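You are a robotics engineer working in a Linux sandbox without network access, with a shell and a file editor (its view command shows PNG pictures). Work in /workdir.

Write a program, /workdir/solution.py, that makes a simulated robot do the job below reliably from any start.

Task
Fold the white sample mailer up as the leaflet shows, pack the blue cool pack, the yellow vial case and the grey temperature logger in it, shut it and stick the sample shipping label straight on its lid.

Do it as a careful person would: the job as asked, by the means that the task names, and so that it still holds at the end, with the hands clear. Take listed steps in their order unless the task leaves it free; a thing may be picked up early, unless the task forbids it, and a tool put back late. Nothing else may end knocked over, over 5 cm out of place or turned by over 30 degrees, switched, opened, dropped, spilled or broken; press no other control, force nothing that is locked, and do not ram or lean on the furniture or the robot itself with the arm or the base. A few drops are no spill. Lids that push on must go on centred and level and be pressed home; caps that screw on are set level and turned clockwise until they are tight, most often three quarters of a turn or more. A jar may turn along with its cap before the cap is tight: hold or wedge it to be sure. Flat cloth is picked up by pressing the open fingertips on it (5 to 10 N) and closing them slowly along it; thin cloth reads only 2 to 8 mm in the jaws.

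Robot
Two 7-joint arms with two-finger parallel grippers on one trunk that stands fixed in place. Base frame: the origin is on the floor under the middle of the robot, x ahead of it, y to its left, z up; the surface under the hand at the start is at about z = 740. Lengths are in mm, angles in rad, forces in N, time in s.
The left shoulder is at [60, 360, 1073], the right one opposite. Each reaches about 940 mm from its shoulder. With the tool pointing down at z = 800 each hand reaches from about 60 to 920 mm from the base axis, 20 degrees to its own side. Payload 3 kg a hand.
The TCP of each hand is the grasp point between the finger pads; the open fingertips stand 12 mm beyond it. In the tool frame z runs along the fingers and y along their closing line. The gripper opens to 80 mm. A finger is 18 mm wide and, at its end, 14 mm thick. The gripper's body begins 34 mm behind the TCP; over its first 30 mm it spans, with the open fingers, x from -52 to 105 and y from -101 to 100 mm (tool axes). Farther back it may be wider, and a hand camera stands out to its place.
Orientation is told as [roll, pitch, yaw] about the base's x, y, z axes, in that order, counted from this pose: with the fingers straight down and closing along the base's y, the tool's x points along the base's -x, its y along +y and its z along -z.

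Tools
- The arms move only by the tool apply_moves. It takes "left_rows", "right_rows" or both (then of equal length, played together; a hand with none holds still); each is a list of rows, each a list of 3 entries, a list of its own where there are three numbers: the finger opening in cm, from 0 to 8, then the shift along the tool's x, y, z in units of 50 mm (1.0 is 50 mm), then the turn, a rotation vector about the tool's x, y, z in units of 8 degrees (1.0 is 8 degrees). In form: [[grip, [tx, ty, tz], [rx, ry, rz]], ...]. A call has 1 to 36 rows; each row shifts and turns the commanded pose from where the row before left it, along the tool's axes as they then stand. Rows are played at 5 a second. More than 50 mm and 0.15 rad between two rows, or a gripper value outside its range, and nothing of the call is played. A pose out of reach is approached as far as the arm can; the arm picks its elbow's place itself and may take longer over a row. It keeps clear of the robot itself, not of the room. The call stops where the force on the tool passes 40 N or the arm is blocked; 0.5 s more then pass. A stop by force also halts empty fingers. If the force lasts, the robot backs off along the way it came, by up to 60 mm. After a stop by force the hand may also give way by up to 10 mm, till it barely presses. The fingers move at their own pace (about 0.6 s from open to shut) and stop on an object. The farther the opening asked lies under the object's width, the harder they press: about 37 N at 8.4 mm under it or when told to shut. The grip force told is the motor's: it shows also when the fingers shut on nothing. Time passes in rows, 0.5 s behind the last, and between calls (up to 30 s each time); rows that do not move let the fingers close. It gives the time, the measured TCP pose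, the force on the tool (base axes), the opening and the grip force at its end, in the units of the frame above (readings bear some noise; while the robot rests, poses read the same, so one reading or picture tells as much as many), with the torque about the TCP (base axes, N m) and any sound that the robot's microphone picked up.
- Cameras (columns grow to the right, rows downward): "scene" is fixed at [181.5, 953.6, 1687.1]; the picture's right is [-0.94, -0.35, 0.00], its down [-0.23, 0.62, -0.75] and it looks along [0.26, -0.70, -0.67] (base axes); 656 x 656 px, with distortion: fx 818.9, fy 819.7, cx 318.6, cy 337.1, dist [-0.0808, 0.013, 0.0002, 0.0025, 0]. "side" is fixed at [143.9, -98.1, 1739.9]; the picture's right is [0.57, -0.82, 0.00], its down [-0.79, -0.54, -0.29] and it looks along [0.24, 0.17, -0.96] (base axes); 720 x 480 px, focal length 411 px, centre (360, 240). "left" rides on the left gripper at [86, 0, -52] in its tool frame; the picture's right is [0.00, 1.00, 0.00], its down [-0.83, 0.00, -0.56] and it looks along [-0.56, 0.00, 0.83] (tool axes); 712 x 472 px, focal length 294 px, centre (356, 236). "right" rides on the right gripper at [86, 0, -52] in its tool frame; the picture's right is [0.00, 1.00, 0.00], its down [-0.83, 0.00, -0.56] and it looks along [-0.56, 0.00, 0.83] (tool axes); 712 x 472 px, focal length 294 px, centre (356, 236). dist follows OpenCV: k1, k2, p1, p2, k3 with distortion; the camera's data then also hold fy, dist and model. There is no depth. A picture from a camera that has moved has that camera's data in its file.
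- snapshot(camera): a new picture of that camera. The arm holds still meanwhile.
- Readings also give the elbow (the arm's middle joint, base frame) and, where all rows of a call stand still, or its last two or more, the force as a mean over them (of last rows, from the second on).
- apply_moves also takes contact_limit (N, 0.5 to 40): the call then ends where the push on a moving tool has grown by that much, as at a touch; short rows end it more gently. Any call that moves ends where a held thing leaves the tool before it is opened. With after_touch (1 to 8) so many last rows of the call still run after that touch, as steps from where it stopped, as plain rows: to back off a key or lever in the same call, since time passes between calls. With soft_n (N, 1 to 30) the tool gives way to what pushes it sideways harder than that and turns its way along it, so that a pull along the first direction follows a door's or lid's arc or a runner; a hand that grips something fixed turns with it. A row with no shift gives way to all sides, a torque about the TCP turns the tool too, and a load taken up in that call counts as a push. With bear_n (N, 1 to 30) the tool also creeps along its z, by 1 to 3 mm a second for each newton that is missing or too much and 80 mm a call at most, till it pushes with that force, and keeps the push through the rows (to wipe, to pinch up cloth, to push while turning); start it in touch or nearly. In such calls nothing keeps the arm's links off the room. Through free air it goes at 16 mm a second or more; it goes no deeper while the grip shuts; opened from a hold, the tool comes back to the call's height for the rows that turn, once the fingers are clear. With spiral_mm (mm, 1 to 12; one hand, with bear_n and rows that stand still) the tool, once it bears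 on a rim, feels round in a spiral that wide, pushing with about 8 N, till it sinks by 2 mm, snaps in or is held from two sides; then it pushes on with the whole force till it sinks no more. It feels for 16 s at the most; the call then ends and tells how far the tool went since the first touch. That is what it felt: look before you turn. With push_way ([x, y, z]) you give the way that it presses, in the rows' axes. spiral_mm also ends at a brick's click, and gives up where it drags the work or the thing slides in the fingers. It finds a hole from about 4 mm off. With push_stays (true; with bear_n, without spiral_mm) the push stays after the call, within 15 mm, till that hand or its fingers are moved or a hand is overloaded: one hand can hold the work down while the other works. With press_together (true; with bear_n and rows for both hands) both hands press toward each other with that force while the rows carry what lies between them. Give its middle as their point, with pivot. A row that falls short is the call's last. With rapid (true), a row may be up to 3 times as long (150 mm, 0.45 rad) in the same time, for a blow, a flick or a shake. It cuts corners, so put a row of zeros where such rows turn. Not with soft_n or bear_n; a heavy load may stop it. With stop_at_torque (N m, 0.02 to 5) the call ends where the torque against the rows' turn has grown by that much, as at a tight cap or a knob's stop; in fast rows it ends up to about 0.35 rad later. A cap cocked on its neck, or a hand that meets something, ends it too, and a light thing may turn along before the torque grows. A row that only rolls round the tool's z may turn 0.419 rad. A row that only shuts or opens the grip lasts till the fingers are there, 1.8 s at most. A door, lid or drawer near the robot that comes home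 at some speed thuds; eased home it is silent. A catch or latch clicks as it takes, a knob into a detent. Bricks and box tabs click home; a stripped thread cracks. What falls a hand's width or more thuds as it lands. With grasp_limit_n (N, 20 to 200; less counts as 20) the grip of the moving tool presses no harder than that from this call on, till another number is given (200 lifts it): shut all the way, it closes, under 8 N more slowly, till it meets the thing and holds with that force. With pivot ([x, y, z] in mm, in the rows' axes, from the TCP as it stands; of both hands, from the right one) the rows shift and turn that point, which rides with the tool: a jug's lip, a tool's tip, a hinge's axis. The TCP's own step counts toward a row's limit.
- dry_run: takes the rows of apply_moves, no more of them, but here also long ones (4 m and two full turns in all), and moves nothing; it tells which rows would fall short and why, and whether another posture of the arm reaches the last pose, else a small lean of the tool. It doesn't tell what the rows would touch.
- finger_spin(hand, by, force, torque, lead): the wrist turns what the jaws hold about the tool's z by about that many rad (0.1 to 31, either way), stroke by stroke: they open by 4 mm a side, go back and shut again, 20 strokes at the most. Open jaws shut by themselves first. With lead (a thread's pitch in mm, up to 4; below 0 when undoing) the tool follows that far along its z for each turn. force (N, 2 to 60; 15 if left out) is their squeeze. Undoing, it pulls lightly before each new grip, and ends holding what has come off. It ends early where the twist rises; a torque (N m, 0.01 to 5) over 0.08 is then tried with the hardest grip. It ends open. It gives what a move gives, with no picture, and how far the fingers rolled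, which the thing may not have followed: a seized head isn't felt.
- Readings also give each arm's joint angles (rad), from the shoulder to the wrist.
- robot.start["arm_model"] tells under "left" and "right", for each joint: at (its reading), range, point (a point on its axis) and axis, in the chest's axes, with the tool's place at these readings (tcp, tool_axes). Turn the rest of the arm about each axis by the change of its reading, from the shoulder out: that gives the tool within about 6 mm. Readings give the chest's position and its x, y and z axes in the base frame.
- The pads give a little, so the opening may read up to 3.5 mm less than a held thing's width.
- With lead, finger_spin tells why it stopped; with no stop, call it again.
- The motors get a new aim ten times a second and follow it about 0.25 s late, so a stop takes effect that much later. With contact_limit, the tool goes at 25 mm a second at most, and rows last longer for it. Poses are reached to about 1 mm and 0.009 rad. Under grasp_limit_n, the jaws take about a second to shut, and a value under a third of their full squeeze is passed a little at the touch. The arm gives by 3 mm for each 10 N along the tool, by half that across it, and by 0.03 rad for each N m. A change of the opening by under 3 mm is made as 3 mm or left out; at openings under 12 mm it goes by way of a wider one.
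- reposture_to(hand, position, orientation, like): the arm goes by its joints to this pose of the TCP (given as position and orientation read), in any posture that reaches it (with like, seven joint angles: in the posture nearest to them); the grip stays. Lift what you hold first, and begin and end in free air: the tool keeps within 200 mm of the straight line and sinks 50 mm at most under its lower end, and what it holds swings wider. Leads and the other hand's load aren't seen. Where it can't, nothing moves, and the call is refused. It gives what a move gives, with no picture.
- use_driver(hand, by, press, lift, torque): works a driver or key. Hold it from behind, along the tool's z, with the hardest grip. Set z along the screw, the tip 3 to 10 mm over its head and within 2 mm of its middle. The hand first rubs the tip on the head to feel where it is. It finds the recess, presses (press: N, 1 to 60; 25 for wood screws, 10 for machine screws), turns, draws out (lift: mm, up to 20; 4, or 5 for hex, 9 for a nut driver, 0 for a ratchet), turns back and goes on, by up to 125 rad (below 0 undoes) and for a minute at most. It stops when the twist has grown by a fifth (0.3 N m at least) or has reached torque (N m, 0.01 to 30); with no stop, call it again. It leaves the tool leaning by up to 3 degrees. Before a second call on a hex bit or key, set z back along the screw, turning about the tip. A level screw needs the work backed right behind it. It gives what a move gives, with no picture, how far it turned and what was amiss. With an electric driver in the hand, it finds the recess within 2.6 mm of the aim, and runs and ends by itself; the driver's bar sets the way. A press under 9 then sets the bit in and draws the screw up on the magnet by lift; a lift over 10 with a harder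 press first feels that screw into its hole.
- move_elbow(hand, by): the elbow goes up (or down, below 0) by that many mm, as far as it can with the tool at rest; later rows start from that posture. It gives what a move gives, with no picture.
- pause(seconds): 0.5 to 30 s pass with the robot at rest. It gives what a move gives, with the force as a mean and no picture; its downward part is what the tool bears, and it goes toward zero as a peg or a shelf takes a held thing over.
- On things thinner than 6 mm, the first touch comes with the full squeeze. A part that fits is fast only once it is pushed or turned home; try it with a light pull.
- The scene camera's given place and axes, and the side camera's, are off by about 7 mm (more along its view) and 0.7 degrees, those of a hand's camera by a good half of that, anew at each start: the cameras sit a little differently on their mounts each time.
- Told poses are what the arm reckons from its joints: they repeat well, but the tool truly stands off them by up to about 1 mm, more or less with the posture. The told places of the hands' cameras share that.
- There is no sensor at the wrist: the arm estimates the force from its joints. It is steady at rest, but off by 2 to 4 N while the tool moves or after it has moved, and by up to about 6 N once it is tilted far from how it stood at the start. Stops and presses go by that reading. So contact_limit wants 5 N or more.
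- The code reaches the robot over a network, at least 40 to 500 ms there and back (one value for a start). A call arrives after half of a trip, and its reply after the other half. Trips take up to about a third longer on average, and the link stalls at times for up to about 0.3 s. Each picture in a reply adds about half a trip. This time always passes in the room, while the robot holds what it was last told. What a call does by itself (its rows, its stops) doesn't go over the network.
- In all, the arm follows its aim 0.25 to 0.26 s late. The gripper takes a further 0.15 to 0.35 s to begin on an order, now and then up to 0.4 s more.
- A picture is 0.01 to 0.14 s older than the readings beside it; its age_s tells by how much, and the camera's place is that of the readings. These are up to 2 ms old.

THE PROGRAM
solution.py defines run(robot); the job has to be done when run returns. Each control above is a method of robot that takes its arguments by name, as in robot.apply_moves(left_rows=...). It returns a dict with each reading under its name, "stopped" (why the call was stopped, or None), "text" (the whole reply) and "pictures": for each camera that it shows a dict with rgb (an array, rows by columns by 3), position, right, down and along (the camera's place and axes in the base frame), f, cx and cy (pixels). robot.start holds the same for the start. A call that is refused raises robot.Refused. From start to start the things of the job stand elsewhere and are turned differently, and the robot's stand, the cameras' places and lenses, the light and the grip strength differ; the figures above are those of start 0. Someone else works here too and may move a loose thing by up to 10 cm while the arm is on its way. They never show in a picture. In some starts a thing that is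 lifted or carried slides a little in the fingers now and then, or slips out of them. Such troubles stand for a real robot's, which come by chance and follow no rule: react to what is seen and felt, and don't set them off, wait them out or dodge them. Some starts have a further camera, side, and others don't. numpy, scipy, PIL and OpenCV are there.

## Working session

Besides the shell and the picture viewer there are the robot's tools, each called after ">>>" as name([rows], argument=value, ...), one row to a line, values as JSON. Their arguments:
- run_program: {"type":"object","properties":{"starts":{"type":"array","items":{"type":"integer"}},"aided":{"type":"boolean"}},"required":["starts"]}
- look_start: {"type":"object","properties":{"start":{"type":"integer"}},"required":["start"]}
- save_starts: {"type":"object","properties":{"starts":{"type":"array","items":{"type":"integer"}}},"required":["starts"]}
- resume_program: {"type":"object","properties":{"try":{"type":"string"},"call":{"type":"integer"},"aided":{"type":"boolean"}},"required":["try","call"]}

Start 0 reads:
clock: 0.0
left_position: [453.1, 245.1, 983.8]
left_orientation: [0.0, 0.0, 0.0]
left_force: [0.0, 0.0, 0.0]
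left_torque: [0.0, 0.0, 0.0]
left_opening: 80.0
left_gripper_force: 0.0
left_joint angles: [0.175, -0.291, 0.112, 2.632, 0.045, 0.799, 0.251]
left_elbow: [46.2, 352.9, 1398.9]
right_position: [601.2, -150.8, 997.5]
right_orientation: [0.0, 0.0, 0.0]
right_force: [0.0, 0.0, 0.0]
right_torque: [0.0, 0.0, 0.0]
right_opening: 80.0
right_gripper_force: 0.1
right_joint angles: [0.267, 0.175, 0.105, 2.044, -0.023, 0.923, 0.384]
right_elbow: [189.1, -316.1, 1370.0]
chest position: [0.1, 0.2, 1072.8]
chest axes: [[1.0, 0.0, 0.0], [0.0, 1.0, 0.0], [0.0, 0.0, 1.0]]
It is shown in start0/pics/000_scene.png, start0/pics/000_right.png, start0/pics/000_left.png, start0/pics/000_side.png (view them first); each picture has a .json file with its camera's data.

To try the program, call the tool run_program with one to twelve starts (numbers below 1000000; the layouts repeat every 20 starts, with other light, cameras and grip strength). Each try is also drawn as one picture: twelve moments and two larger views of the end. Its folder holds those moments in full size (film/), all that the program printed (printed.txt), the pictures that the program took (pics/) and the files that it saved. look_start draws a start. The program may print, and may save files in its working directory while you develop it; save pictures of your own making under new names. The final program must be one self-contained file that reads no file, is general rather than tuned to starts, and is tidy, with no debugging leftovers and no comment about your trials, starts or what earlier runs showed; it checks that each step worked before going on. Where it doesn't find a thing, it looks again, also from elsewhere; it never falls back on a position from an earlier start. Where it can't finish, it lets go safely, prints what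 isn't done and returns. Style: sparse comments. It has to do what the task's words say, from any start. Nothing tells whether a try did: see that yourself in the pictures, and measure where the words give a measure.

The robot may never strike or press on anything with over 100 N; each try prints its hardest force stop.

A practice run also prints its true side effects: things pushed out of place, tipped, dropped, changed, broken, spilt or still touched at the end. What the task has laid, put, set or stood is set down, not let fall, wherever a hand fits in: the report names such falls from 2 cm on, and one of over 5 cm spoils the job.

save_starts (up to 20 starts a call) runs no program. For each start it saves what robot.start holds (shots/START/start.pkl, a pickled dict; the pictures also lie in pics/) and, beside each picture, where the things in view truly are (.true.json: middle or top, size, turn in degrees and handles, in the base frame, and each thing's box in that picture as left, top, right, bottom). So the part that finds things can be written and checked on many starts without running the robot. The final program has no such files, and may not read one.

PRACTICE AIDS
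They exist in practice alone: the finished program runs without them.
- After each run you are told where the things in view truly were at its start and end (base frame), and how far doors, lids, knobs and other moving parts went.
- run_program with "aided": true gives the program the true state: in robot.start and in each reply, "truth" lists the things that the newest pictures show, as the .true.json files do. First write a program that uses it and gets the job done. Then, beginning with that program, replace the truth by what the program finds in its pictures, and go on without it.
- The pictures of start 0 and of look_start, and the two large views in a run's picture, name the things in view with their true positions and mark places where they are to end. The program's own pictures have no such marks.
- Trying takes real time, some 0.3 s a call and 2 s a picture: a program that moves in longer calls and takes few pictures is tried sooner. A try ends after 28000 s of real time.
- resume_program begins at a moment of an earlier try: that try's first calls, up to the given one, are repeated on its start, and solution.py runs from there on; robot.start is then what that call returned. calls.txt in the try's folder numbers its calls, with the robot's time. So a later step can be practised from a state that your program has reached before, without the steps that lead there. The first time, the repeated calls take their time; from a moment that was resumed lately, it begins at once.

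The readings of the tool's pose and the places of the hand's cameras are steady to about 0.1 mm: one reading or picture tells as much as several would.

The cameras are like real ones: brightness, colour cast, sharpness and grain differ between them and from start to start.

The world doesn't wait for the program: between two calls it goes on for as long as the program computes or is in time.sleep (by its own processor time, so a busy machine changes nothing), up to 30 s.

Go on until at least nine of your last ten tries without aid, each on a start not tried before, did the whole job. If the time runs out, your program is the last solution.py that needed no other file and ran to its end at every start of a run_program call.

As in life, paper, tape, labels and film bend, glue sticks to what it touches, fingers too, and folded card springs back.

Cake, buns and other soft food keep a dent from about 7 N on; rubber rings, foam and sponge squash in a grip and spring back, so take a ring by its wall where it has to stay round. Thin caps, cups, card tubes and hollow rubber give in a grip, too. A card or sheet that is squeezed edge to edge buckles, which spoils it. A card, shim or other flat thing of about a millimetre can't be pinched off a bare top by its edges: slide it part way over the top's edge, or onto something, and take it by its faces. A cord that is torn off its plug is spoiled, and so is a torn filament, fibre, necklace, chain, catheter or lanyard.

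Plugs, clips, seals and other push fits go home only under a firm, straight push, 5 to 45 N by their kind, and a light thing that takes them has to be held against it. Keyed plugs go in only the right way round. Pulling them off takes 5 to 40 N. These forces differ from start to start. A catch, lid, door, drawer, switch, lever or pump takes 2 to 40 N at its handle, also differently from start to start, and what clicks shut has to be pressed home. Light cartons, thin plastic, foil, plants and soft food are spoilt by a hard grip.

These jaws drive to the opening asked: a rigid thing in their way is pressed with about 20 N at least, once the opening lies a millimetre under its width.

```bash
cd /workdir; ls -laR . | head -50; cat start0/pics/*.json; nproc; free -g; python3 -V; python3 -c "import cv2, scipy, numpy; print(cv2.__version__, scipy.__version__, numpy.__version__)"
```

```text
.:
total 16
drwxr-xr-x  4 agent agent 4096 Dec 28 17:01 .
drwxr-xr-x 22 root  root  4096 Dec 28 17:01 ..
drwxr-xr-x  2 agent agent 4096 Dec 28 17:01 pics
drwxr-xr-x  3 agent agent 4096 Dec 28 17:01 start0

./pics:
total 8
drwxr-xr-x 2 agent agent 4096 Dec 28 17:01 .
drwxr-xr-x 4 agent agent 4096 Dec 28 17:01 ..

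./start0:
total 12
drwxr-xr-x 3 agent agent 4096 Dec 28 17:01 .
drwxr-xr-x 4 agent agent 4096 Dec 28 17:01 ..
drwxr-xr-x 2 agent agent 4096 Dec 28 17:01 pics

./start0/pics:
total 1952
drwxr-xr-x 2 agent agent   4096 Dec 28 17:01 .
drwxr-xr-x 3 agent agent   4096 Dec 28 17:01 ..
-rw-r--r-- 1 agent agent    193 Jan  1  1970 000_left.json
-rw-r--r-- 1 agent agent 420841 Jan  1  1970 000_left.png
-rw-r--r-- 1 agent agent    194 Jan  1  1970 000_right.json
-rw-r--r-- 1 agent agent 460339 Jan  1  1970 000_right.png
-rw-r--r-- 1 agent agent    272 Jan  1  1970 000_scene.json
-rw-r--r-- 1 agent agent 562348 Jan  1  1970 000_scene.png
-rw-r--r-- 1 agent agent    196 Jan  1  1970 000_side.json
-rw-r--r-- 1 agent agent 521592 Jan  1  1970 000_side.png
{"position": [366.6, 245.7, 1036.0], "right": [-0.0008, 1.0, 0.0007], "down": [0.8266, 0.0004, 0.5627], "along": [0.5627, 0.0011, -0.8266], "f": 294.4, "cx": 356.0, "cy": 236.0, "age_s": 0.048}{"position": [515.0, -150.9, 1049.1], "right": [-0.0001, 1.0, 0.0008], "down": [0.8263, -0.0004, 0.5633], "along": [0.5633, 0.0006, -0.8263], "f": 294.4, "cx": 356.0, "cy": 236.0, "age_s": 0.03}{"position": [181.5, 953.6, 1687.1], "right": [-0.9358, -0.3525, 0.0], "down": [-0.2347, 0.623, -0.7462], "along": [0.263, -0.6983, -0.6658], "f": 818.9, "cx": 318.6, "cy": 337.1, "fy": 819.7, "dist": [-0.0808, 0.013, 0.0002, 0.0025, 0], "model": "radial", "age_s": 0.107}{"position": [143.9, -98.1, 1739.9], "right": [0.5663, -0.8242, 0.0], "down": [-0.7883, -0.5416, -0.2921], "along": [0.2407, 0.1654, -0.9564], "f": 410.7, "cx": 360.0, "cy": 240.0, "age_s": 0.073}2
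               total        used        free      shared  buff/cache   available
Mem:               3           0           3           0           0           3
Swap:              0           0           0
Python 3.13.15
4.12.0 1.16.1 2.3.5
```

View /workdir/start0/pics/000_scene.png

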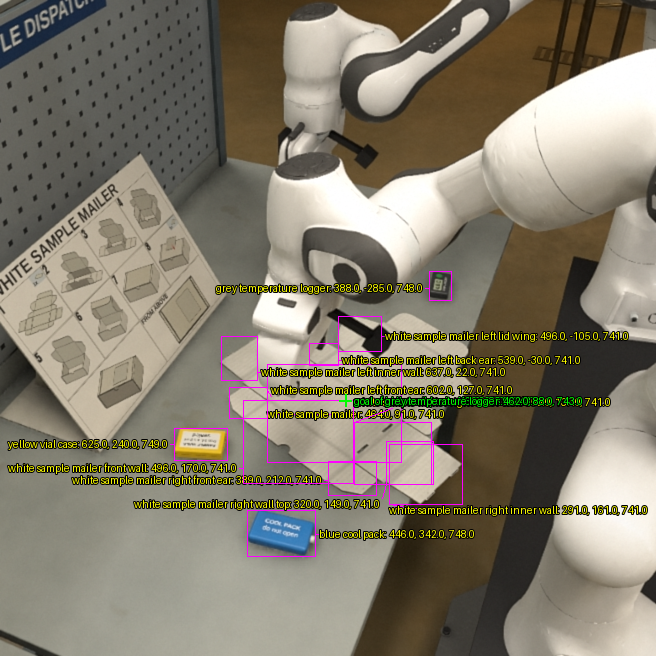

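View /workdir/start0/pics/000_right.png

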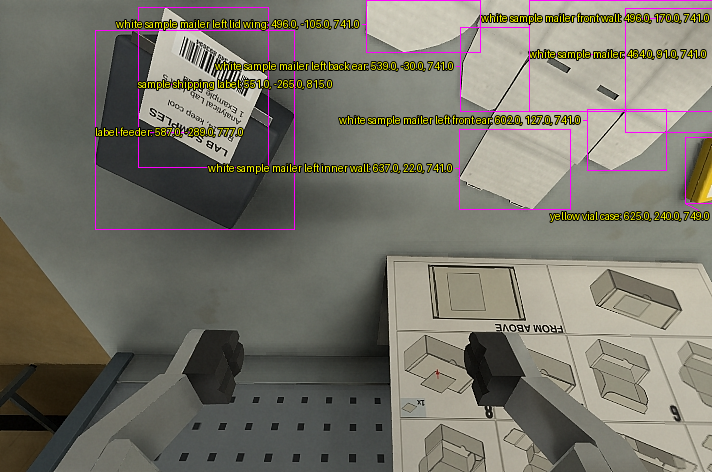

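View /workdir/start0/pics/000_left.png

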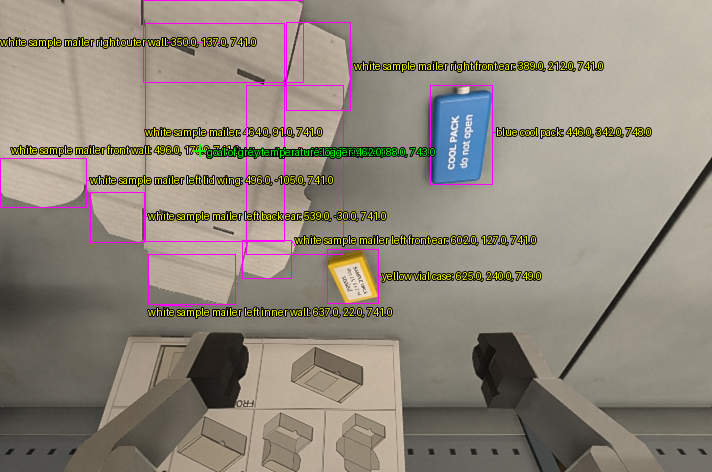

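View /workdir/start0/pics/000_side.png

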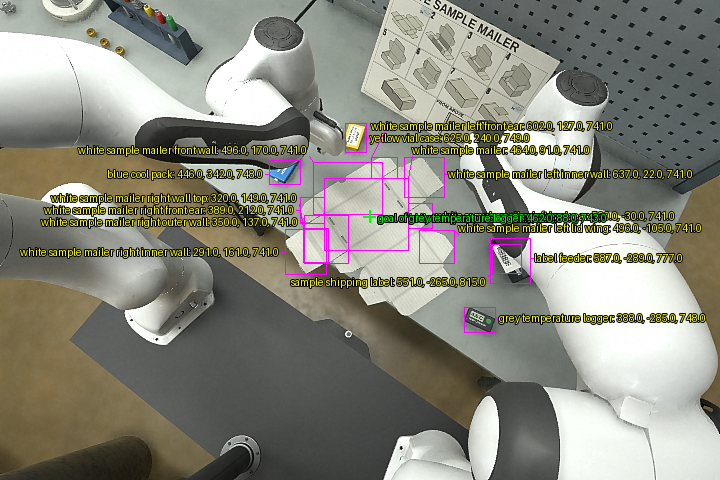

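>>> save_starts(starts=[0,1,2,3,4,5,6,7,8,9,10,11,12,13,14,15,16,17,18,19])

```text
shots/0: start.pkl, pics/000_scene.true.json, pics/000_right.true.json, pics/000_left.true.json, pics/000_side.true.json
shots/1: start.pkl, pics/000_scene.true.json, pics/000_right.true.json, pics/000_left.true.json, pics/000_side.true.json
shots/2: start.pkl, pics/000_scene.true.json, pics/000_right.true.json, pics/000_left.true.json, pics/000_side.true.json
shots/3: start.pkl, pics/000_scene.true.json, pics/000_right.true.json, pics/000_left.true.json, pics/000_side.true.json
shots/4: start.pkl, pics/000_scene.true.json, pics/000_right.true.json, pics/000_left.true.json, pics/000_side.true.json
shots/5: start.pkl, pics/000_scene.true.json, pics/000_right.true.json, pics/000_left.true.json, pics/000_side.true.json
shots/6: start.pkl, pics/000_scene.true.json, pics/000_right.true.json, pics/000_left.true.json, pics/000_side.true.json
shots/7: start.pkl, pics/000_scene.true.json, pics/000_right.true.json, pics/000_left.true.json, pics/000_side.true.json
shots/8: start.pkl, pics/000_scene.true.json, pics/000_right.true.json, pics/000_left.true.json, pics/000_side.true.json
shots/9: start.pkl, pics/000_scene.true.json, pics/000_right.true.json, pics/000_left.true.json, pics/000_side.true.json
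shots/10: start.pkl, pics/000_scene.true.json, pics/000_right.true.json, pics/000_left.true.json, pics/000_side.true.json
shots/11: start.pkl, pics/000_scene.true.json, pics/000_right.true.json, pics/000_left.true.json, pics/000_side.true.json
shots/12: start.pkl, pics/000_scene.true.json, pics/000_right.true.json, pics/000_left.true.json, pics/000_side.true.json
shots/13: start.pkl, pics/000_scene.true.json, pics/000_right.true.json, pics/000_left.true.json, pics/000_side.true.json
shots/14: start.pkl, pics/000_scene.true.json, pics/000_right.true.json, pics/000_left.true.json, pics/000_side.true.json
shots/15: start.pkl, pics/000_scene.true.json, pics/000_right.true.json, pics/000_left.true.json, pics/000_side.true.json
shots/16: start.pkl, pics/000_scene.true.json, pics/000_right.true.json, pics/000_left.true.json, pics/000_side.true.json
shots/17: start.pkl, pics/000_scene.true.json, pics/000_right.true.json, pics/000_left.true.json, pics/000_side.true.json
shots/18: start.pkl, pics/000_scene.true.json, pics/000_right.true.json, pics/000_left.true.json, pics/000_side.true.json
shots/19: start.pkl, pics/000_scene.true.json, pics/000_right.true.json, pics/000_left.true.json, pics/000_side.true.json
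```

```bash
cd /workdir; ls -R shots/0; cat shots/0/pics/000_side.true.json; echo; python3 -c "
import pickle
d=pickle.load(open('shots/0/start.pkl','rb'))
for k,v in d.items():
    if k=='pictures':
        for c,p in v.items(): print(c,{a:(b.shape if a=='rgb' else b) for a,b in p.items()})
    else: print(k,':',v)
"
```

```text
shots/0:
pics
start.pkl

shots/0/pics:
000_left.json
000_left.png
000_left.true.json
000_right.json
000_right.png
000_right.true.json
000_scene.json
000_scene.png
000_scene.true.json
000_side.json
000_side.png
000_side.true.json
{"time_s": 0.0, "things": [{"name": "white sample mailer", "centre": [464.0, 91.0, 741.0], "size": [186.0, 113.0, 3.0], "yaw": 158.0, "tilt": 0, "foot_top_z": [740.0, 743.0], "box": [324, 178, 408, 250]}, {"name": "blue cool pack", "centre": [446.0, 342.0, 748.0], "size": [89.0, 50.0, 17.0], "yaw": -174.0, "tilt": 0, "foot_top_z": [740.0, 757.0], "box": [269, 160, 300, 184]}, {"name": "white sample mailer inside", "top": [462.0, 88.0, 743.0], "size": [142.0, 86.0], "yaw": 158.0}, {"name": "yellow vial case", "centre": [625.0, 240.0, 749.0], "size": [72.0, 46.0, 18.0], "yaw": 18.0, "tilt": 0, "foot_top_z": [740.0, 758.0], "box": [345, 123, 366, 152]}, {"name": "grey temperature logger", "centre": [388.0, -285.0, 748.0], "size": [66.0, 36.0, 16.0], "yaw": -81.0, "tilt": 0, "foot_top_z": [740.0, 756.0], "box": [464, 307, 495, 332]}, {"name": "sample shipping label", "centre": [551.0, -265.0, 815.0], "size": [70.0, 80.0, 0.0], "yaw": -123.0, "tilt": 0, "foot_top_z": [814.0, 816.0], "box": [492, 244, 521, 273]}, {"name": "white sample mailer right front ear", "centre": [389.0, 212.0, 741.0], "handles": [[369.0, 216.0, 741.0]], "moves": "turns", "axis": [0.37, 0.93, 0.0], "pivot": [413.0, 205.0, 741.0], "now": -0.0, "shut_open":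 [90.0, 0.0], "box": [300, 197, 324, 223]}, {"name": "white sample mailer front wall", "centre": [496.0, 170.0, 741.0], "moves": "turns", "axis": [0.93, -0.37, 0.0], "pivot": [485.0, 144.0, 741.0], "now": 0.0, "shut_open": [90.0, 0.0], "box": [313, 162, 382, 214]}, {"name": "label feeder", "centre": [587.0, -289.0, 777.0], "size": [120.0, 118.0, 75.0], "yaw": -123.0, "tilt": 0, "foot_top_z": [740.0, 815.0], "box": [490, 238, 530, 283]}, {"name": "white sample mailer left lid wing", "centre": [496.0, -105.0, 741.0], "handles": [[510.0, -123.0, 741.0]], "moves": "turns", "axis": [-0.37, -0.93, 0.0], "pivot": [477.0, -95.0, 741.0], "now": 0.0, "shut_open": [90.0, 0.0], "box": [419, 230, 454, 263]}, {"name": "white sample mailer right outer wall", "centre": [350.0, 137.0, 741.0], "moves": "turns", "axis": [0.37, 0.93, 0.0], "pivot": [377.0, 126.0, 741.0], "now": -0.0, "shut_open": [90.0, 0.0], "box": [304, 215, 348, 263]}, {"name": "white sample mailer left back ear", "centre": [539.0, -30.0, 741.0], "handles": [[558.0, -33.0, 741.0]], "moves": "turns", "axis": [-0.37, -0.93, 0.0], "pivot": [515.0, -22.0, 741.0], "now": 0.0, "shut_open": [90.0, 0.0], "box": [408, 203, 432, 228]}, {"name": "white sample mailer right wall top", "centre": [320.0, 149.0, 741.0], "moves": "turns", "axis": [0.37, 0.93, 0.0], "pivot": [323.0, 148.0, 741.0], "now": -0.0, "shut_open": [90.0, 0.0], "box": [303, 228, 328, 262]}, {"name": "white sample mailer right inner wall", "centre": [291.0, 161.0, 741.0], "handles": [[271.0, 169.0, 741.0]], "moves": "turns", "axis": [0.37, 0.93, 0.0], "pivot": [317.0, 150.0, 741.0], "now": -0.0, "shut_open": [90.0, 0.0], "box": [285, 229, 326, 274]}, {"name": "white sample mailer left front ear", "centre": [602.0, 127.0, 741.0], "handles": [[618.0, 116.0, 741.0]],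 "moves": "turns", "axis": [-0.37, -0.93, 0.0], "pivot": [579.0, 138.0, 741.0], "now": -0.0, "shut_open": [90.0, 0.0], "box": [371, 157, 397, 178]}, {"name": "white sample mailer left inner wall", "centre": [637.0, 22.0, 741.0], "handles": [[656.0, 14.0, 741.0]], "moves": "turns", "axis": [-0.37, -0.93, 0.0], "pivot": [610.0, 32.0, 741.0], "now": 0.0, "shut_open": [90.0, 0.0], "box": [404, 157, 444, 197]}]}
stopped : None
text : clock: 0.0
left_position: [453.1, 245.1, 983.8]
left_orientation: [0.0, 0.0, 0.0]
left_force: [0.0, 0.0, 0.0]
left_torque: [0.0, 0.0, 0.0]
left_opening: 80.0
left_gripper_force: 0.0
left_joint angles: [0.175, -0.291, 0.112, 2.632, 0.045, 0.799, 0.251]
left_elbow: [46.2, 352.9, 1398.9]
right_position: [601.2, -150.8, 997.5]
right_orientation: [0.0, 0.0, 0.0]
right_force: [0.0, 0.0, 0.0]
right_torque: [0.0, 0.0, 0.0]
right_opening: 80.0
right_gripper_force: 0.1
right_joint angles: [0.267, 0.175, 0.105, 2.044, -0.023, 0.923, 0.384]
right_elbow: [189.1, -316.1, 1370.0]
chest position: [0.1, 0.2, 1072.8]
chest axes: [[1.0, 0.0, 0.0], [0.0, 1.0, 0.0], [0.0, 0.0, 1.0]]
clock : 0.0
left_position : [453.1, 245.1, 983.8]
left_orientation : [0.0, 0.0, 0.0]
left_force : [0.0, 0.0, 0.0]
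left_torque : [0.0, 0.0, 0.0]
left_opening : 80.0
left_gripper_force : 0.0
left_joint angles : [0.175, -0.291, 0.112, 2.632, 0.045, 0.799, 0.251]
left_elbow : [46.2, 352.9, 1398.9]
right_position : [601.2, -150.8, 997.5]
right_orientation : [0.0, 0.0, 0.0]
right_force : [0.0, 0.0, 0.0]
right_torque : [0.0, 0.0, 0.0]
right_opening : 80.0
right_gripper_force : 0.1
right_joint angles : [0.267, 0.175, 0.105, 2.044, -0.023, 0.923, 0.384]
right_elbow : [189.1, -316.1, 1370.0]
chest position : [0.1, 0.2, 1072.8]
chest axes : [[1.0, 0.0, 0.0], [0.0, 1.0, 0.0], [0.0, 0.0, 1.0]]
scene {'position': array([ 181.5,  953.6, 1687.1]), 'right': array([-0.9358, -0.3525,  0.    ]), 'down': array([-0.2347,  0.623 , -0.7462]), 'along': array([ 0.263 , -0.6983, -0.6658]), 'f': 818.9, 'cx': 318.6, 'cy': 337.1, 'fy': 819.7, 'dist': array([-0.0808,  0.013 ,  0.0002,  0.0025,  0.    ]), 'model': 'radial', 'age_s': 0.107, 'rgb': (656, 656, 3)}
right {'position': array([ 515. , -150.9, 1049.1]), 'right': array([-1.e-04,  1.e+00,  8.e-04]), 'down': array([ 8.263e-01, -4.000e-04,  5.633e-01]), 'along': array([ 5.633e-01,  6.000e-04, -8.263e-01]), 'f': 294.4, 'cx': 356.0, 'cy': 236.0, 'age_s': 0.03, 'rgb': (472, 712, 3)}
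left {'position': array([ 366.6,  245.7, 1036. ]), 'right': array([-8.e-04,  1.e+00,  7.e-04]), 'down': array([8.266e-01, 4.000e-04, 5.627e-01]), 'along': array([ 0.5627,  0.0011, -0.8266]), 'f': 294.4, 'cx': 356.0, 'cy': 236.0, 'age_s': 0.048, 'rgb': (472, 712, 3)}
side {'position': array([ 143.9,  -98.1, 1739.9]), 'right': array([ 0.5663, -0.8242,  0.    ]), 'down': array([-0.7883, -0.5416, -0.2921]), 'along': array([ 0.2407,  0.1654, -0.9564]), 'f': 410.7, 'cx': 360.0, 'cy': 240.0, 'age_s': 0.073, 'rgb': (480, 720, 3)}
arm_model : {'left': {'at': [0.17401, -0.29199, 0.11205, 2.63283, 0.04503, 0.79971, 0.25063], 'range': [[-2.86234, 2.86234], [-1.72788, 1.72788], [-2.86234, 2.86234], [0.10472, 3.03687], [-2.86234, 2.86234], [-0.57596, 3.12414], [-3.64774, 2.07694]], 'point': [[60.0, 360.0, 0.0], [60.0, 360.0, 0.0], [-29.6, 375.7, 302.6], [46.2, 353.1, 326.2], [367.7, 267.1, 117.7], [367.7, 267.1, 117.7], [452.9, 245.3, 10.6]], 'axis': [[0.0, 0.0, -1.0], [0.1732, 0.9849, 0.0], [0.2835, -0.0498, -0.9577], [0.2776, 0.9602, 0.0322], [-0.6947, 0.1775, 0.697], [0.2474, 0.9689, -0.0001], [0.0002, 0.0, 1.0]], 'slides': [False, False, False, False, False, False, False], 'tcp': [452.9, 245.3, -89.4], 'tool_axes': [[-1.0, -0.0005, 0.0002], [-0.0005, 1.0, 0.0], [-0.0002, 0.0, -1.0]]}, 'right': {'at': [0.26738, 0.17488, 0.10524, 2.04343, -0.02286, 0.9238, 0.38467], 'range': [[-2.86234, 2.86234], [-1.72788, 1.72788], [-2.86234, 2.86234], [0.10472, 3.03687], [-2.86234, 2.86234], [-0.57596, 3.12414], [-3.64774, 2.07694]], 'point': [[60.0, -360.0, 0.0], [60.0, -360.0, 0.0], [113.0, -345.5, 311.2], [188.6, -315.8, 296.9], [519.5, -183.8, 131.4], [519.5, -183.8, 131.4], [601.1, -150.8, 24.5]], 'axis': [[0.0, 0.0, 1.0], [-0.2642, 0.9645, 0.0], [0.1678, 0.046, 0.9848], [-0.3625, 0.9318, 0.0183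], [0.7399, 0.2996, -0.6024], [-0.3754, 0.9269, 0.0], [0.0006, 0.0002, -1.0]], 'slides': [False, False, False, False, False, False, False], 'tcp': [601.2, -150.7, -75.5], 'tool_axes': [[-1.0, -0.0001, -0.0006], [-0.0001, 1.0, 0.0002], [0.0006, 0.0002, -1.0]]}}
```

```bash
cd /workdir; cat > summ.py <<'E'
import json,glob,pickle
for s in range(20):
    T={}
    for f in glob.glob(f'shots/{s}/pics/*.true.json'):
        for t in json.load(open(f))['things']: T[t['name']]=t
    d=pickle.load(open(f'shots/{s}/start.pkl','rb'))
    print('==',s,d['left_position'],d['right_position'],d['chest position'],list(d['pictures']), d['left_orientation'], d['arm_model']['left']['point'][0])
    for n,t in T.items():
        if 'size' in t: print('  ',n,t.get('centre',t.get('top')),t['size'],t['yaw'],t.get('foot_top_z'))
    if s==0:
        for n,t in T.items():
            if 'size' not in t: print('  ',{k:v for k,v in t.items() if k!='box'})
E
python3 summ.py
```

```text
== 0 [453.1, 245.1, 983.8] [601.2, -150.8, 997.5] [0.1, 0.2, 1072.8] ['scene', 'right', 'left', 'side'] [0.0, 0.0, 0.0] [60.0, 360.0, 0.0]
   white sample mailer [464.0, 91.0, 741.0] [186.0, 113.0, 3.0] 158.0 [740.0, 743.0]
   blue cool pack [446.0, 342.0, 748.0] [89.0, 50.0, 17.0] -174.0 [740.0, 757.0]
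   white sample mailer inside [462.0, 88.0, 743.0] [142.0, 86.0] 158.0 None
   yellow vial case [625.0, 240.0, 749.0] [72.0, 46.0, 18.0] 18.0 [740.0, 758.0]
   grey temperature logger [388.0, -285.0, 748.0] [66.0, 36.0, 16.0] -81.0 [740.0, 756.0]
   sample shipping label [551.0, -265.0, 815.0] [70.0, 80.0, 0.0] -123.0 [814.0, 816.0]
   label feeder [587.0, -289.0, 777.0] [120.0, 118.0, 75.0] -123.0 [740.0, 815.0]
   {'name': 'white sample mailer right front ear', 'centre': [389.0, 212.0, 741.0], 'handles': [[369.0, 216.0, 741.0]], 'moves': 'turns', 'axis': [0.37, 0.93, 0.0], 'pivot': [413.0, 205.0, 741.0], 'now': -0.0, 'shut_open': [90.0, 0.0]}
   {'name': 'white sample mailer front wall', 'centre': [496.0, 170.0, 741.0], 'moves': 'turns', 'axis': [0.93, -0.37, 0.0], 'pivot': [485.0, 144.0, 741.0], 'now': 0.0, 'shut_open': [90.0, 0.0]}
   {'name': 'white sample mailer left lid wing', 'centre': [496.0, -105.0, 741.0], 'handles': [[510.0, -123.0, 741.0]], 'moves': 'turns', 'axis': [-0.37, -0.93, 0.0], 'pivot': [477.0, -95.0, 741.0], 'now': 0.0, 'shut_open': [90.0, 0.0]}
   {'name': 'white sample mailer right outer wall', 'centre': [350.0, 137.0, 741.0], 'moves': 'turns', 'axis': [0.37, 0.93, 0.0], 'pivot': [377.0, 126.0, 741.0], 'now': -0.0, 'shut_open': [90.0, 0.0]}
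   {'name': 'white sample mailer left back ear', 'centre': [539.0, -30.0, 741.0], 'handles': [[558.0, -33.0, 741.0]], 'moves': 'turns', 'axis': [-0.37, -0.93, 0.0], 'pivot': [515.0, -22.0, 741.0], 'now': 0.0, 'shut_open': [90.0, 0.0]}
   {'name': 'white sample mailer right wall top', 'centre': [320.0, 149.0, 741.0], 'moves': 'turns', 'axis': [0.37, 0.93, 0.0], 'pivot': [323.0, 148.0, 741.0], 'now': -0.0, 'shut_open': [90.0, 0.0]}
   {'name': 'white sample mailer right inner wall', 'centre': [291.0, 161.0, 741.0], 'handles': [[271.0, 169.0, 741.0]], 'moves': 'turns', 'axis': [0.37, 0.93, 0.0], 'pivot': [317.0, 150.0, 741.0], 'now': -0.0, 'shut_open': [90.0, 0.0]}
   {'name': 'white sample mailer left front ear', 'centre': [602.0, 127.0, 741.0], 'handles': [[618.0, 116.0, 741.0]], 'moves': 'turns', 'axis': [-0.37, -0.93, 0.0], 'pivot': [579.0, 138.0, 741.0], 'now': -0.0, 'shut_open': [90.0, 0.0]}
   {'name': 'white sample mailer left inner wall', 'centre': [637.0, 22.0, 741.0], 'handles': [[656.0, 14.0, 741.0]], 'moves': 'turns', 'axis': [-0.37, -0.93, 0.0], 'pivot': [610.0, 32.0, 741.0], 'now': 0.0, 'shut_open': [90.0, 0.0]}
== 1 [643.1, 225.2, 1021.8] [504.1, -239.6, 1015.2] [-0.1, -0.1, 1072.9] ['scene', 'right', 'left', 'side'] [0.0, 0.0, 0.0] [60.0, 360.0, 0.0]
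   white sample mailer [587.0, -76.0, 741.0] [186.0, 113.0, 3.0] -67.0 [740.0, 743.0]
   blue cool pack [766.0, 316.0, 748.0] [89.0, 50.0, 17.0] -46.0 [740.0, 757.0]
   white sample mailer inside [591.0, -74.0, 743.0] [142.0, 86.0] -67.0 None
   yellow vial case [710.0, 187.0, 749.0] [72.0, 46.0, 18.0] -67.0 [740.0, 758.0]
   grey temperature logger [625.0, -384.0, 748.0] [66.0, 36.0, 16.0] 77.0 [740.0, 756.0]
   sample shipping label [793.0, -368.0, 815.0] [70.0, 80.0, 0.0] -89.0 [814.0, 816.0]
== 2 [471.4, 223.6, 1025.8] [593.3, -331.2, 986.7] [0.1, 0.0, 1073.1] ['scene', 'right', 'left', 'side'] [0.0, 0.0, 0.0] [60.0, 360.0, 0.0]
   white sample mailer [470.0, 37.0, 741.0] [186.0, 113.0, 3.0] -108.0 [740.0, 743.0]
   blue cool pack [681.0, 200.0, 748.0] [89.0, 50.0, 17.0] -9.0 [740.0, 757.0]
   white sample mailer inside [473.0, 36.0, 743.0] [142.0, 86.0] -108.0 None
   yellow vial case [581.0, 329.0, 749.0] [72.0, 46.0, 18.0] -15.0 [740.0, 758.0]
   grey temperature logger [475.0, -452.0, 748.0] [66.0, 36.0, 16.0] -126.0 [740.0, 756.0]
   sample shipping label [591.0, -346.0, 815.0] [70.0, 80.0, 0.0] -115.0 [814.0, 816.0]
   label feeder [630.0, -364.0, 777.0] [120.0, 118.0, 75.0] -115.0 [740.0, 815.0]
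== 3 [665.4, 209.2, 1031.1] [516.3, -267.5, 1067.3] [-0.1, -0.0, 1073.0] ['scene', 'right', 'left', 'side'] [0.0, 0.0, 0.0] [60.0, 360.0, 0.0]
   white sample mailer [574.0, -62.0, 741.0] [186.0, 113.0, 3.0] -72.0 [740.0, 743.0]
   blue cool pack [537.0, 258.0, 748.0] [89.0, 50.0, 17.0] -130.0 [740.0, 757.0]
   white sample mailer inside [578.0, -61.0, 743.0] [142.0, 86.0] -72.0 None
   yellow vial case [781.0, 265.0, 749.0] [72.0, 46.0, 18.0] 170.0 [740.0, 758.0]
   grey temperature logger [543.0, -330.0, 748.0] [66.0, 36.0, 16.0] -169.0 [740.0, 756.0]
   sample shipping label [709.0, -341.0, 815.0] [70.0, 80.0, 0.0] -67.0 [814.0, 816.0]
== 4 [474.9, 289.2, 1033.9] [604.2, -148.1, 1069.6] [0.0, -0.0, 1073.0] ['scene', 'right', 'left', 'side'] [0.0, 0.0, 0.0] [60.0, 360.0, 0.0]
   white sample mailer [574.0, 122.0, 741.0] [186.0, 113.0, 3.0] -81.0 [740.0, 743.0]
   blue cool pack [521.0, 375.0, 748.0] [89.0, 50.0, 17.0] -79.0 [740.0, 757.0]
   white sample mailer inside [578.0, 123.0, 743.0] [142.0, 86.0] -81.0 None
   yellow vial case [676.0, 420.0, 749.0] [72.0, 46.0, 18.0] -104.0 [740.0, 758.0]
   grey temperature logger [626.0, -238.0, 748.0] [66.0, 36.0, 16.0] 97.0 [740.0, 756.0]
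   sample shipping label [699.0, -197.0, 815.0] [70.0, 80.0, 0.0] -102.0 [814.0, 816.0]
   label feeder [741.0, -206.0, 777.0] [120.0, 118.0, 75.0] -102.0 [740.0, 815.0]
== 5 [483.4, 40.4, 1001.1] [518.4, -347.0, 1078.6] [0.2, 0.0, 1073.1] ['scene', 'right', 'left', 'side'] [0.0, 0.0, 0.0] [60.0, 360.0, 0.0]
   white sample mailer [409.0, -113.0, 741.0] [186.0, 113.0, 3.0] -84.0 [740.0, 743.0]
   blue cool pack [373.0, 233.0, 748.0] [89.0, 50.0, 17.0] -92.0 [740.0, 757.0]
   white sample mailer inside [413.0, -113.0, 743.0] [142.0, 86.0] -84.0 None
   yellow vial case [599.0, 146.0, 749.0] [72.0, 46.0, 18.0] 143.0 [740.0, 758.0]
   grey temperature logger [414.0, -431.0, 748.0] [66.0, 36.0, 16.0] 45.0 [740.0, 756.0]
   sample shipping label [504.0, -383.0, 815.0] [70.0, 80.0, 0.0] -67.0 [814.0, 816.0]
   label feeder [544.0, -367.0, 777.0] [120.0, 118.0, 75.0] -67.0 [740.0, 815.0]
== 6 [651.5, 107.4, 1033.2] [491.0, -411.8, 1029.7] [0.3, 0.1, 1073.0] ['scene', 'right', 'left', 'side'] [0.0, 0.0, 0.0] [60.0, 360.0, 0.0]
   white sample mailer [579.0, -152.0, 741.0] [186.0, 113.0, 3.0] -80.0 [740.0, 743.0]
   blue cool pack [547.0, 238.0, 748.0] [89.0, 50.0, 17.0] 97.0 [740.0, 757.0]
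   white sample mailer inside [582.0, -152.0, 743.0] [142.0, 86.0] -80.0 None
   yellow vial case [758.0, 78.0, 749.0] [72.0, 46.0, 18.0] -4.0 [740.0, 758.0]
   grey temperature logger [585.0, -486.0, 748.0] [66.0, 36.0, 16.0] -52.0 [740.0, 756.0]
   sample shipping label [690.0, -371.0, 815.0] [70.0, 80.0, 0.0] -94.0 [814.0, 816.0]
   label feeder [733.0, -374.0, 777.0] [120.0, 118.0, 75.0] -94.0 [740.0, 815.0]
== 7 [622.2, 196.7, 1075.8] [589.2, -306.3, 983.8] [-0.0, -0.1, 1073.0] ['scene', 'right', 'left', 'side'] [0.0, -0.002, 0.0] [60.0, 360.0, 0.0]
   white sample mailer [423.0, -65.0, 741.0] [186.0, 113.0, 3.0] -65.0 [740.0, 743.0]
   blue cool pack [331.0, 261.0, 748.0] [89.0, 50.0, 17.0] 144.0 [740.0, 757.0]
   white sample mailer inside [427.0, -63.0, 743.0] [142.0, 86.0] -65.0 None
   yellow vial case [623.0, 226.0, 749.0] [72.0, 46.0, 18.0] -119.0 [740.0, 758.0]
   grey temperature logger [459.0, -360.0, 748.0] [66.0, 36.0, 16.0] 134.0 [740.0, 756.0]
   sample shipping label [585.0, -297.0, 815.0] [70.0, 80.0, 0.0] -121.0 [814.0, 816.0]
   label feeder [622.0, -319.0, 777.0] [120.0, 118.0, 75.0] -121.0 [740.0, 815.0]
   mailer leaflet [794.0, -6.0, 873.0] [420.0, 193.0, 265.0] -91.0 [740.0, 1005.0]
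== 8 [533.4, 156.1, 1063.4] [454.6, -252.0, 1018.4] [-0.1, -0.1, 1073.1] ['scene', 'right', 'left', 'side'] [0.0, 0.002, 0.009] [60.0, 360.0, 0.0]
   white sample mailer [559.0, -40.0, 741.0] [186.0, 113.0, 3.0] -116.0 [740.0, 743.0]
   blue cool pack [605.0, 255.0, 748.0] [89.0, 50.0, 17.0] 138.0 [740.0, 757.0]
   white sample mailer inside [563.0, -41.0, 743.0] [142.0, 86.0] -116.0 None
   yellow vial case [743.0, 270.0, 749.0] [72.0, 46.0, 18.0] -115.0 [740.0, 758.0]
   grey temperature logger [578.0, -400.0, 748.0] [66.0, 36.0, 16.0] -96.0 [740.0, 756.0]
   sample shipping label [683.0, -377.0, 815.0] [70.0, 80.0, 0.0] -75.0 [814.0, 816.0]
== 9 [610.4, 133.4, 1063.5] [583.6, -360.7, 1085.4] [-0.0, -0.0, 1073.1] ['scene', 'right', 'left', 'side'] [0.0, 0.0, 0.0] [60.0, 360.0, 0.0]
   white sample mailer [518.0, -63.0, 741.0] [186.0, 113.0, 3.0] -114.0 [740.0, 743.0]
   blue cool pack [581.0, 329.0, 748.0] [89.0, 50.0, 17.0] -156.0 [740.0, 757.0]
   white sample mailer inside [522.0, -65.0, 743.0] [142.0, 86.0] -114.0 None
   yellow vial case [709.0, 121.0, 749.0] [72.0, 46.0, 18.0] 87.0 [740.0, 758.0]
   grey temperature logger [471.0, -332.0, 748.0] [66.0, 36.0, 16.0] -167.0 [740.0, 756.0]
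   sample shipping label [644.0, -321.0, 815.0] [70.0, 80.0, 0.0] -123.0 [814.0, 816.0]
   label feeder [680.0, -344.0, 777.0] [120.0, 118.0, 75.0] -123.0 [740.0, 815.0]
== 10 [585.2, 254.1, 1062.2] [523.2, -289.8, 1048.2] [0.0, -0.1, 1073.1] ['scene', 'right', 'left', 'side'] [0.0, 0.0, 0.0] [60.0, 360.0, 0.0]
   white sample mailer [484.0, -27.0, 741.0] [186.0, 113.0, 3.0] -63.0 [740.0, 743.0]
   blue cool pack [489.0, 347.0, 748.0] [89.0, 50.0, 17.0] 166.0 [740.0, 757.0]
   white sample mailer inside [487.0, -26.0, 743.0] [142.0, 86.0] -63.0 None
   yellow vial case [658.0, 286.0, 749.0] [72.0, 46.0, 18.0] -74.0 [740.0, 758.0]
   grey temperature logger [479.0, -288.0, 748.0] [66.0, 36.0, 16.0] -115.0 [740.0, 756.0]
   sample shipping label [661.0, -286.0, 815.0] [70.0, 80.0, 0.0] -67.0 [814.0, 816.0]
   label feeder [701.0, -269.0, 777.0] [120.0, 118.0, 75.0] -67.0 [740.0, 815.0]
== 11 [601.4, 125.2, 1060.2] [527.6, -291.4, 1082.2] [0.2, -0.1, 1073.2] ['scene', 'right', 'left', 'side'] [0.0, 0.0, 0.0] [60.0, 360.0, 0.0]
   white sample mailer [461.0, -40.0, 741.0] [186.0, 113.0, 3.0] -95.0 [740.0, 743.0]
   blue cool pack [453.0, 276.0, 748.0] [89.0, 50.0, 17.0] -2.0 [740.0, 757.0]
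   white sample mailer inside [465.0, -40.0, 743.0] [142.0, 86.0] -95.0 None
   yellow vial case [680.0, 150.0, 749.0] [72.0, 46.0, 18.0] -160.0 [740.0, 758.0]
   grey temperature logger [466.0, -414.0, 748.0] [66.0, 36.0, 16.0] 57.0 [740.0, 756.0]
   sample shipping label [649.0, -354.0, 815.0] [70.0, 80.0, 0.0] -106.0 [814.0, 816.0]
   label feeder [690.0, -366.0, 777.0] [120.0, 118.0, 75.0] -106.0 [740.0, 815.0]
== 12 [637.6, 258.1, 1055.9] [553.1, -270.4, 1014.4] [0.1, -0.1, 1073.1] ['scene', 'right', 'left', 'side'] [0.0, 0.002, 0.0] [60.0, 360.0, 0.0]
   white sample mailer [388.0, -9.0, 741.0] [186.0, 113.0, 3.0] -87.0 [740.0, 743.0]
   blue cool pack [393.0, 365.0, 748.0] [89.0, 50.0, 17.0] -131.0 [740.0, 757.0]
   white sample mailer inside [392.0, -9.0, 743.0] [142.0, 86.0] -87.0 None
   yellow vial case [517.0, 300.0, 749.0] [72.0, 46.0, 18.0] 43.0 [740.0, 758.0]
   grey temperature logger [356.0, -286.0, 748.0] [66.0, 36.0, 16.0] -38.0 [740.0, 756.0]
   sample shipping label [507.0, -257.0, 815.0] [70.0, 80.0, 0.0] -81.0 [814.0, 816.0]
   label feeder [549.0, -250.0, 777.0] [120.0, 118.0, 75.0] -81.0 [740.0, 815.0]
   mailer leaflet [791.0, 142.0, 873.0] [420.0, 193.0, 265.0] -92.0 [740.0, 1005.0]
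== 13 [641.9, 245.6, 977.4] [581.2, -387.1, 1078.6] [-0.1, 0.0, 1073.1] ['scene', 'right', 'left', 'side'] [0.0, 0.0, 0.0] [60.0, 360.0, 0.0]
   white sample mailer [505.0, -28.0, 741.0] [186.0, 113.0, 3.0] -120.0 [740.0, 743.0]
   blue cool pack [530.0, 316.0, 748.0] [89.0, 50.0, 17.0] 46.0 [740.0, 757.0]
   white sample mailer inside [508.0, -30.0, 743.0] [142.0, 86.0] -120.0 None
   yellow vial case [452.0, 208.0, 749.0] [72.0, 46.0, 18.0] -48.0 [740.0, 758.0]
   grey temperature logger [471.0, -446.0, 748.0] [66.0, 36.0, 16.0] -97.0 [740.0, 756.0]
   sample shipping label [635.0, -350.0, 815.0] [70.0, 80.0, 0.0] -67.0 [814.0, 816.0]
   label feeder [674.0, -333.0, 777.0] [120.0, 118.0, 75.0] -67.0 [740.0, 815.0]
   mailer leaflet [922.0, 78.0, 873.0] [420.0, 193.0, 265.0] -87.0 [740.0, 1005.0]
== 14 [480.0, 69.4, 991.1] [429.1, -376.4, 1049.0] [-0.1, -0.1, 1073.1] ['scene', 'right', 'left', 'side'] [0.0, 0.0, 0.0] [60.0, 360.0, 0.0]
   white sample mailer [459.0, -130.0, 741.0] [186.0, 113.0, 3.0] -94.0 [740.0, 743.0]
   blue cool pack [487.0, 257.0, 748.0] [89.0, 50.0, 17.0] 22.0 [740.0, 757.0]
   white sample mailer inside [463.0, -130.0, 743.0] [142.0, 86.0] -94.0 None
   yellow vial case [668.0, 120.0, 749.0] [72.0, 46.0, 18.0] 42.0 [740.0, 758.0]
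   grey temperature logger [394.0, -423.0, 748.0] [66.0, 36.0, 16.0] 53.0 [740.0, 756.0]
   sample shipping label [602.0, -366.0, 815.0] [70.0, 80.0, 0.0] -66.0 [814.0, 816.0]
== 15 [483.1, 189.4, 1061.3] [500.5, -287.7, 1078.8] [0.2, 0.0, 1073.0] ['scene', 'right', 'left', 'side'] [0.0, 0.0, 0.0] [60.0, 360.0, 0.0]
   white sample mailer [542.0, -59.0, 741.0] [186.0, 113.0, 3.0] -105.0 [740.0, 743.0]
   blue cool pack [492.0, 252.0, 748.0] [89.0, 50.0, 17.0] -171.0 [740.0, 757.0]
   white sample mailer inside [546.0, -60.0, 743.0] [142.0, 86.0] -105.0 None
   yellow vial case [753.0, 144.0, 749.0] [72.0, 46.0, 18.0] 7.0 [740.0, 758.0]
   grey temperature logger [512.0, -347.0, 748.0] [66.0, 36.0, 16.0] 4.0 [740.0, 756.0]
   sample shipping label [775.0, -297.0, 815.0] [70.0, 80.0, 0.0] -116.0 [814.0, 816.0]
== 16 [662.8, 124.8, 1064.8] [588.2, -357.6, 1028.6] [-0.1, -0.1, 1073.2] ['scene', 'right', 'left', 'side'] [0.0, 0.0, 0.0] [60.0, 360.0, 0.0]
   white sample mailer [650.0, -53.0, 741.0] [186.0, 113.0, 3.0] 125.0 [740.0, 743.0]
   blue cool pack [537.0, 243.0, 748.0] [89.0, 50.0, 17.0] 101.0 [740.0, 757.0]
   white sample mailer inside [647.0, -55.0, 743.0] [142.0, 86.0] 125.0 None
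   yellow vial case [817.0, 65.0, 749.0] [72.0, 46.0, 18.0] -72.0 [740.0, 758.0]
   grey temperature logger [517.0, -356.0, 748.0] [66.0, 36.0, 16.0] -107.0 [740.0, 756.0]
   sample shipping label [654.0, -437.0, 815.0] [70.0, 80.0, 0.0] -64.0 [814.0, 816.0]
   label feeder [693.0, -419.0, 777.0] [120.0, 118.0, 75.0] -64.0 [740.0, 815.0]
== 17 [529.0, 226.8, 1081.8] [513.4, -192.6, 1044.5] [0.1, -0.1, 1073.0] ['scene', 'right', 'left', 'side'] [0.0, 0.0, 0.0] [60.0, 360.0, 0.0]
   white sample mailer [437.0, 33.0, 741.0] [186.0, 113.0, 3.0] -90.0 [740.0, 743.0]
   blue cool pack [693.0, 344.0, 748.0] [89.0, 50.0, 17.0] 105.0 [740.0, 757.0]
   white sample mailer inside [441.0, 33.0, 743.0] [142.0, 86.0] -90.0 None
   yellow vial case [604.0, 224.0, 749.0] [72.0, 46.0, 18.0] 27.0 [740.0, 758.0]
   grey temperature logger [412.0, -343.0, 748.0] [66.0, 36.0, 16.0] 36.0 [740.0, 756.0]
   sample shipping label [666.0, -287.0, 815.0] [70.0, 80.0, 0.0] -73.0 [814.0, 816.0]
   label feeder [707.0, -274.0, 777.0] [120.0, 118.0, 75.0] -73.0 [740.0, 815.0]
== 18 [580.6, 216.1, 1034.8] [569.7, -202.8, 1013.9] [0.1, -0.1, 1073.0] ['scene', 'right', 'left', 'side'] [0.0, 0.0, 0.0] [60.0, 360.0, 0.0]
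   white sample mailer [536.0, 30.0, 741.0] [186.0, 113.0, 3.0] -65.0 [740.0, 743.0]
   blue cool pack [498.0, 329.0, 748.0] [89.0, 50.0, 17.0] -137.0 [740.0, 757.0]
   white sample mailer inside [540.0, 32.0, 743.0] [142.0, 86.0] -65.0 None
   yellow vial case [685.0, 307.0, 749.0] [72.0, 46.0, 18.0] 175.0 [740.0, 758.0]
   grey temperature logger [555.0, -250.0, 748.0] [66.0, 36.0, 16.0] -26.0 [740.0, 756.0]
   sample shipping label [671.0, -290.0, 815.0] [70.0, 80.0, 0.0] -65.0 [814.0, 816.0]
   label feeder [710.0, -272.0, 777.0] [120.0, 118.0, 75.0] -65.0 [740.0, 815.0]
== 19 [593.5, 126.2, 1075.5] [540.5, -282.0, 985.1] [-0.1, 0.1, 1072.9] ['scene', 'right', 'left', 'side'] [0.002, 0.0, 0.0] [60.0, 360.0, 0.0]
   white sample mailer [460.0, -79.0, 741.0] [186.0, 113.0, 3.0] -113.0 [740.0, 743.0]
   blue cool pack [451.0, 214.0, 748.0] [89.0, 50.0, 17.0] -174.0 [740.0, 757.0]
   white sample mailer inside [463.0, -81.0, 743.0] [142.0, 86.0] -113.0 None
   yellow vial case [619.0, 245.0, 749.0] [72.0, 46.0, 18.0] 21.0 [740.0, 758.0]
   grey temperature logger [472.0, -433.0, 748.0] [66.0, 36.0, 16.0] -126.0 [740.0, 756.0]
   sample shipping label [618.0, -394.0, 815.0] [70.0, 80.0, 0.0] -78.0 [814.0, 816.0]
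   label feeder [660.0, -385.0, 777.0] [120.0, 118.0, 75.0] -78.0 [740.0, 815.0]
```

```bash
cd /workdir; mkdir -p v; cat > mont.py <<'E'
import sys,cv2,numpy as np
def mont(files,out,cols=2,scale=1.0,labels=None):
    ims=[cv2.imread(f) if isinstance(f,str) else f for f in files]
    ims=[cv2.resize(i,None,fx=scale,fy=scale,interpolation=cv2.INTER_AREA if scale<1 else cv2.INTER_CUBIC) for i in ims]
    h=max(i.shape[0] for i in ims);w=max(i.shape[1] for i in ims)
    rows=(len(ims)+cols-1)//cols
    M=np.zeros((rows*h,cols*w,3),np.uint8)
    for k,i in enumerate(ims):
        y,x=k//cols*h,k%cols*w
        M[y:y+i.shape[0],x:x+i.shape[1]]=i
        l=labels[k] if labels else (files[k][-28:] if isinstance(files[k],str) else str(k))
        cv2.putText(M,l,(x+3,y+14),0,0.45,(0,255,255),1)
    cv2.imwrite(out,M)
if __name__=='__main__':
    mont(sys.argv[4:],sys.argv[1],int(sys.argv[2]),float(sys.argv[3]))
E
python3 mont.py v/a.png 4 0.6 shots/{0..11}/pics/000_side.png; python3 mont.py v/b.png 4 0.6 shots/{0..11}/pics/000_scene.png
```

```text
(no output)
```

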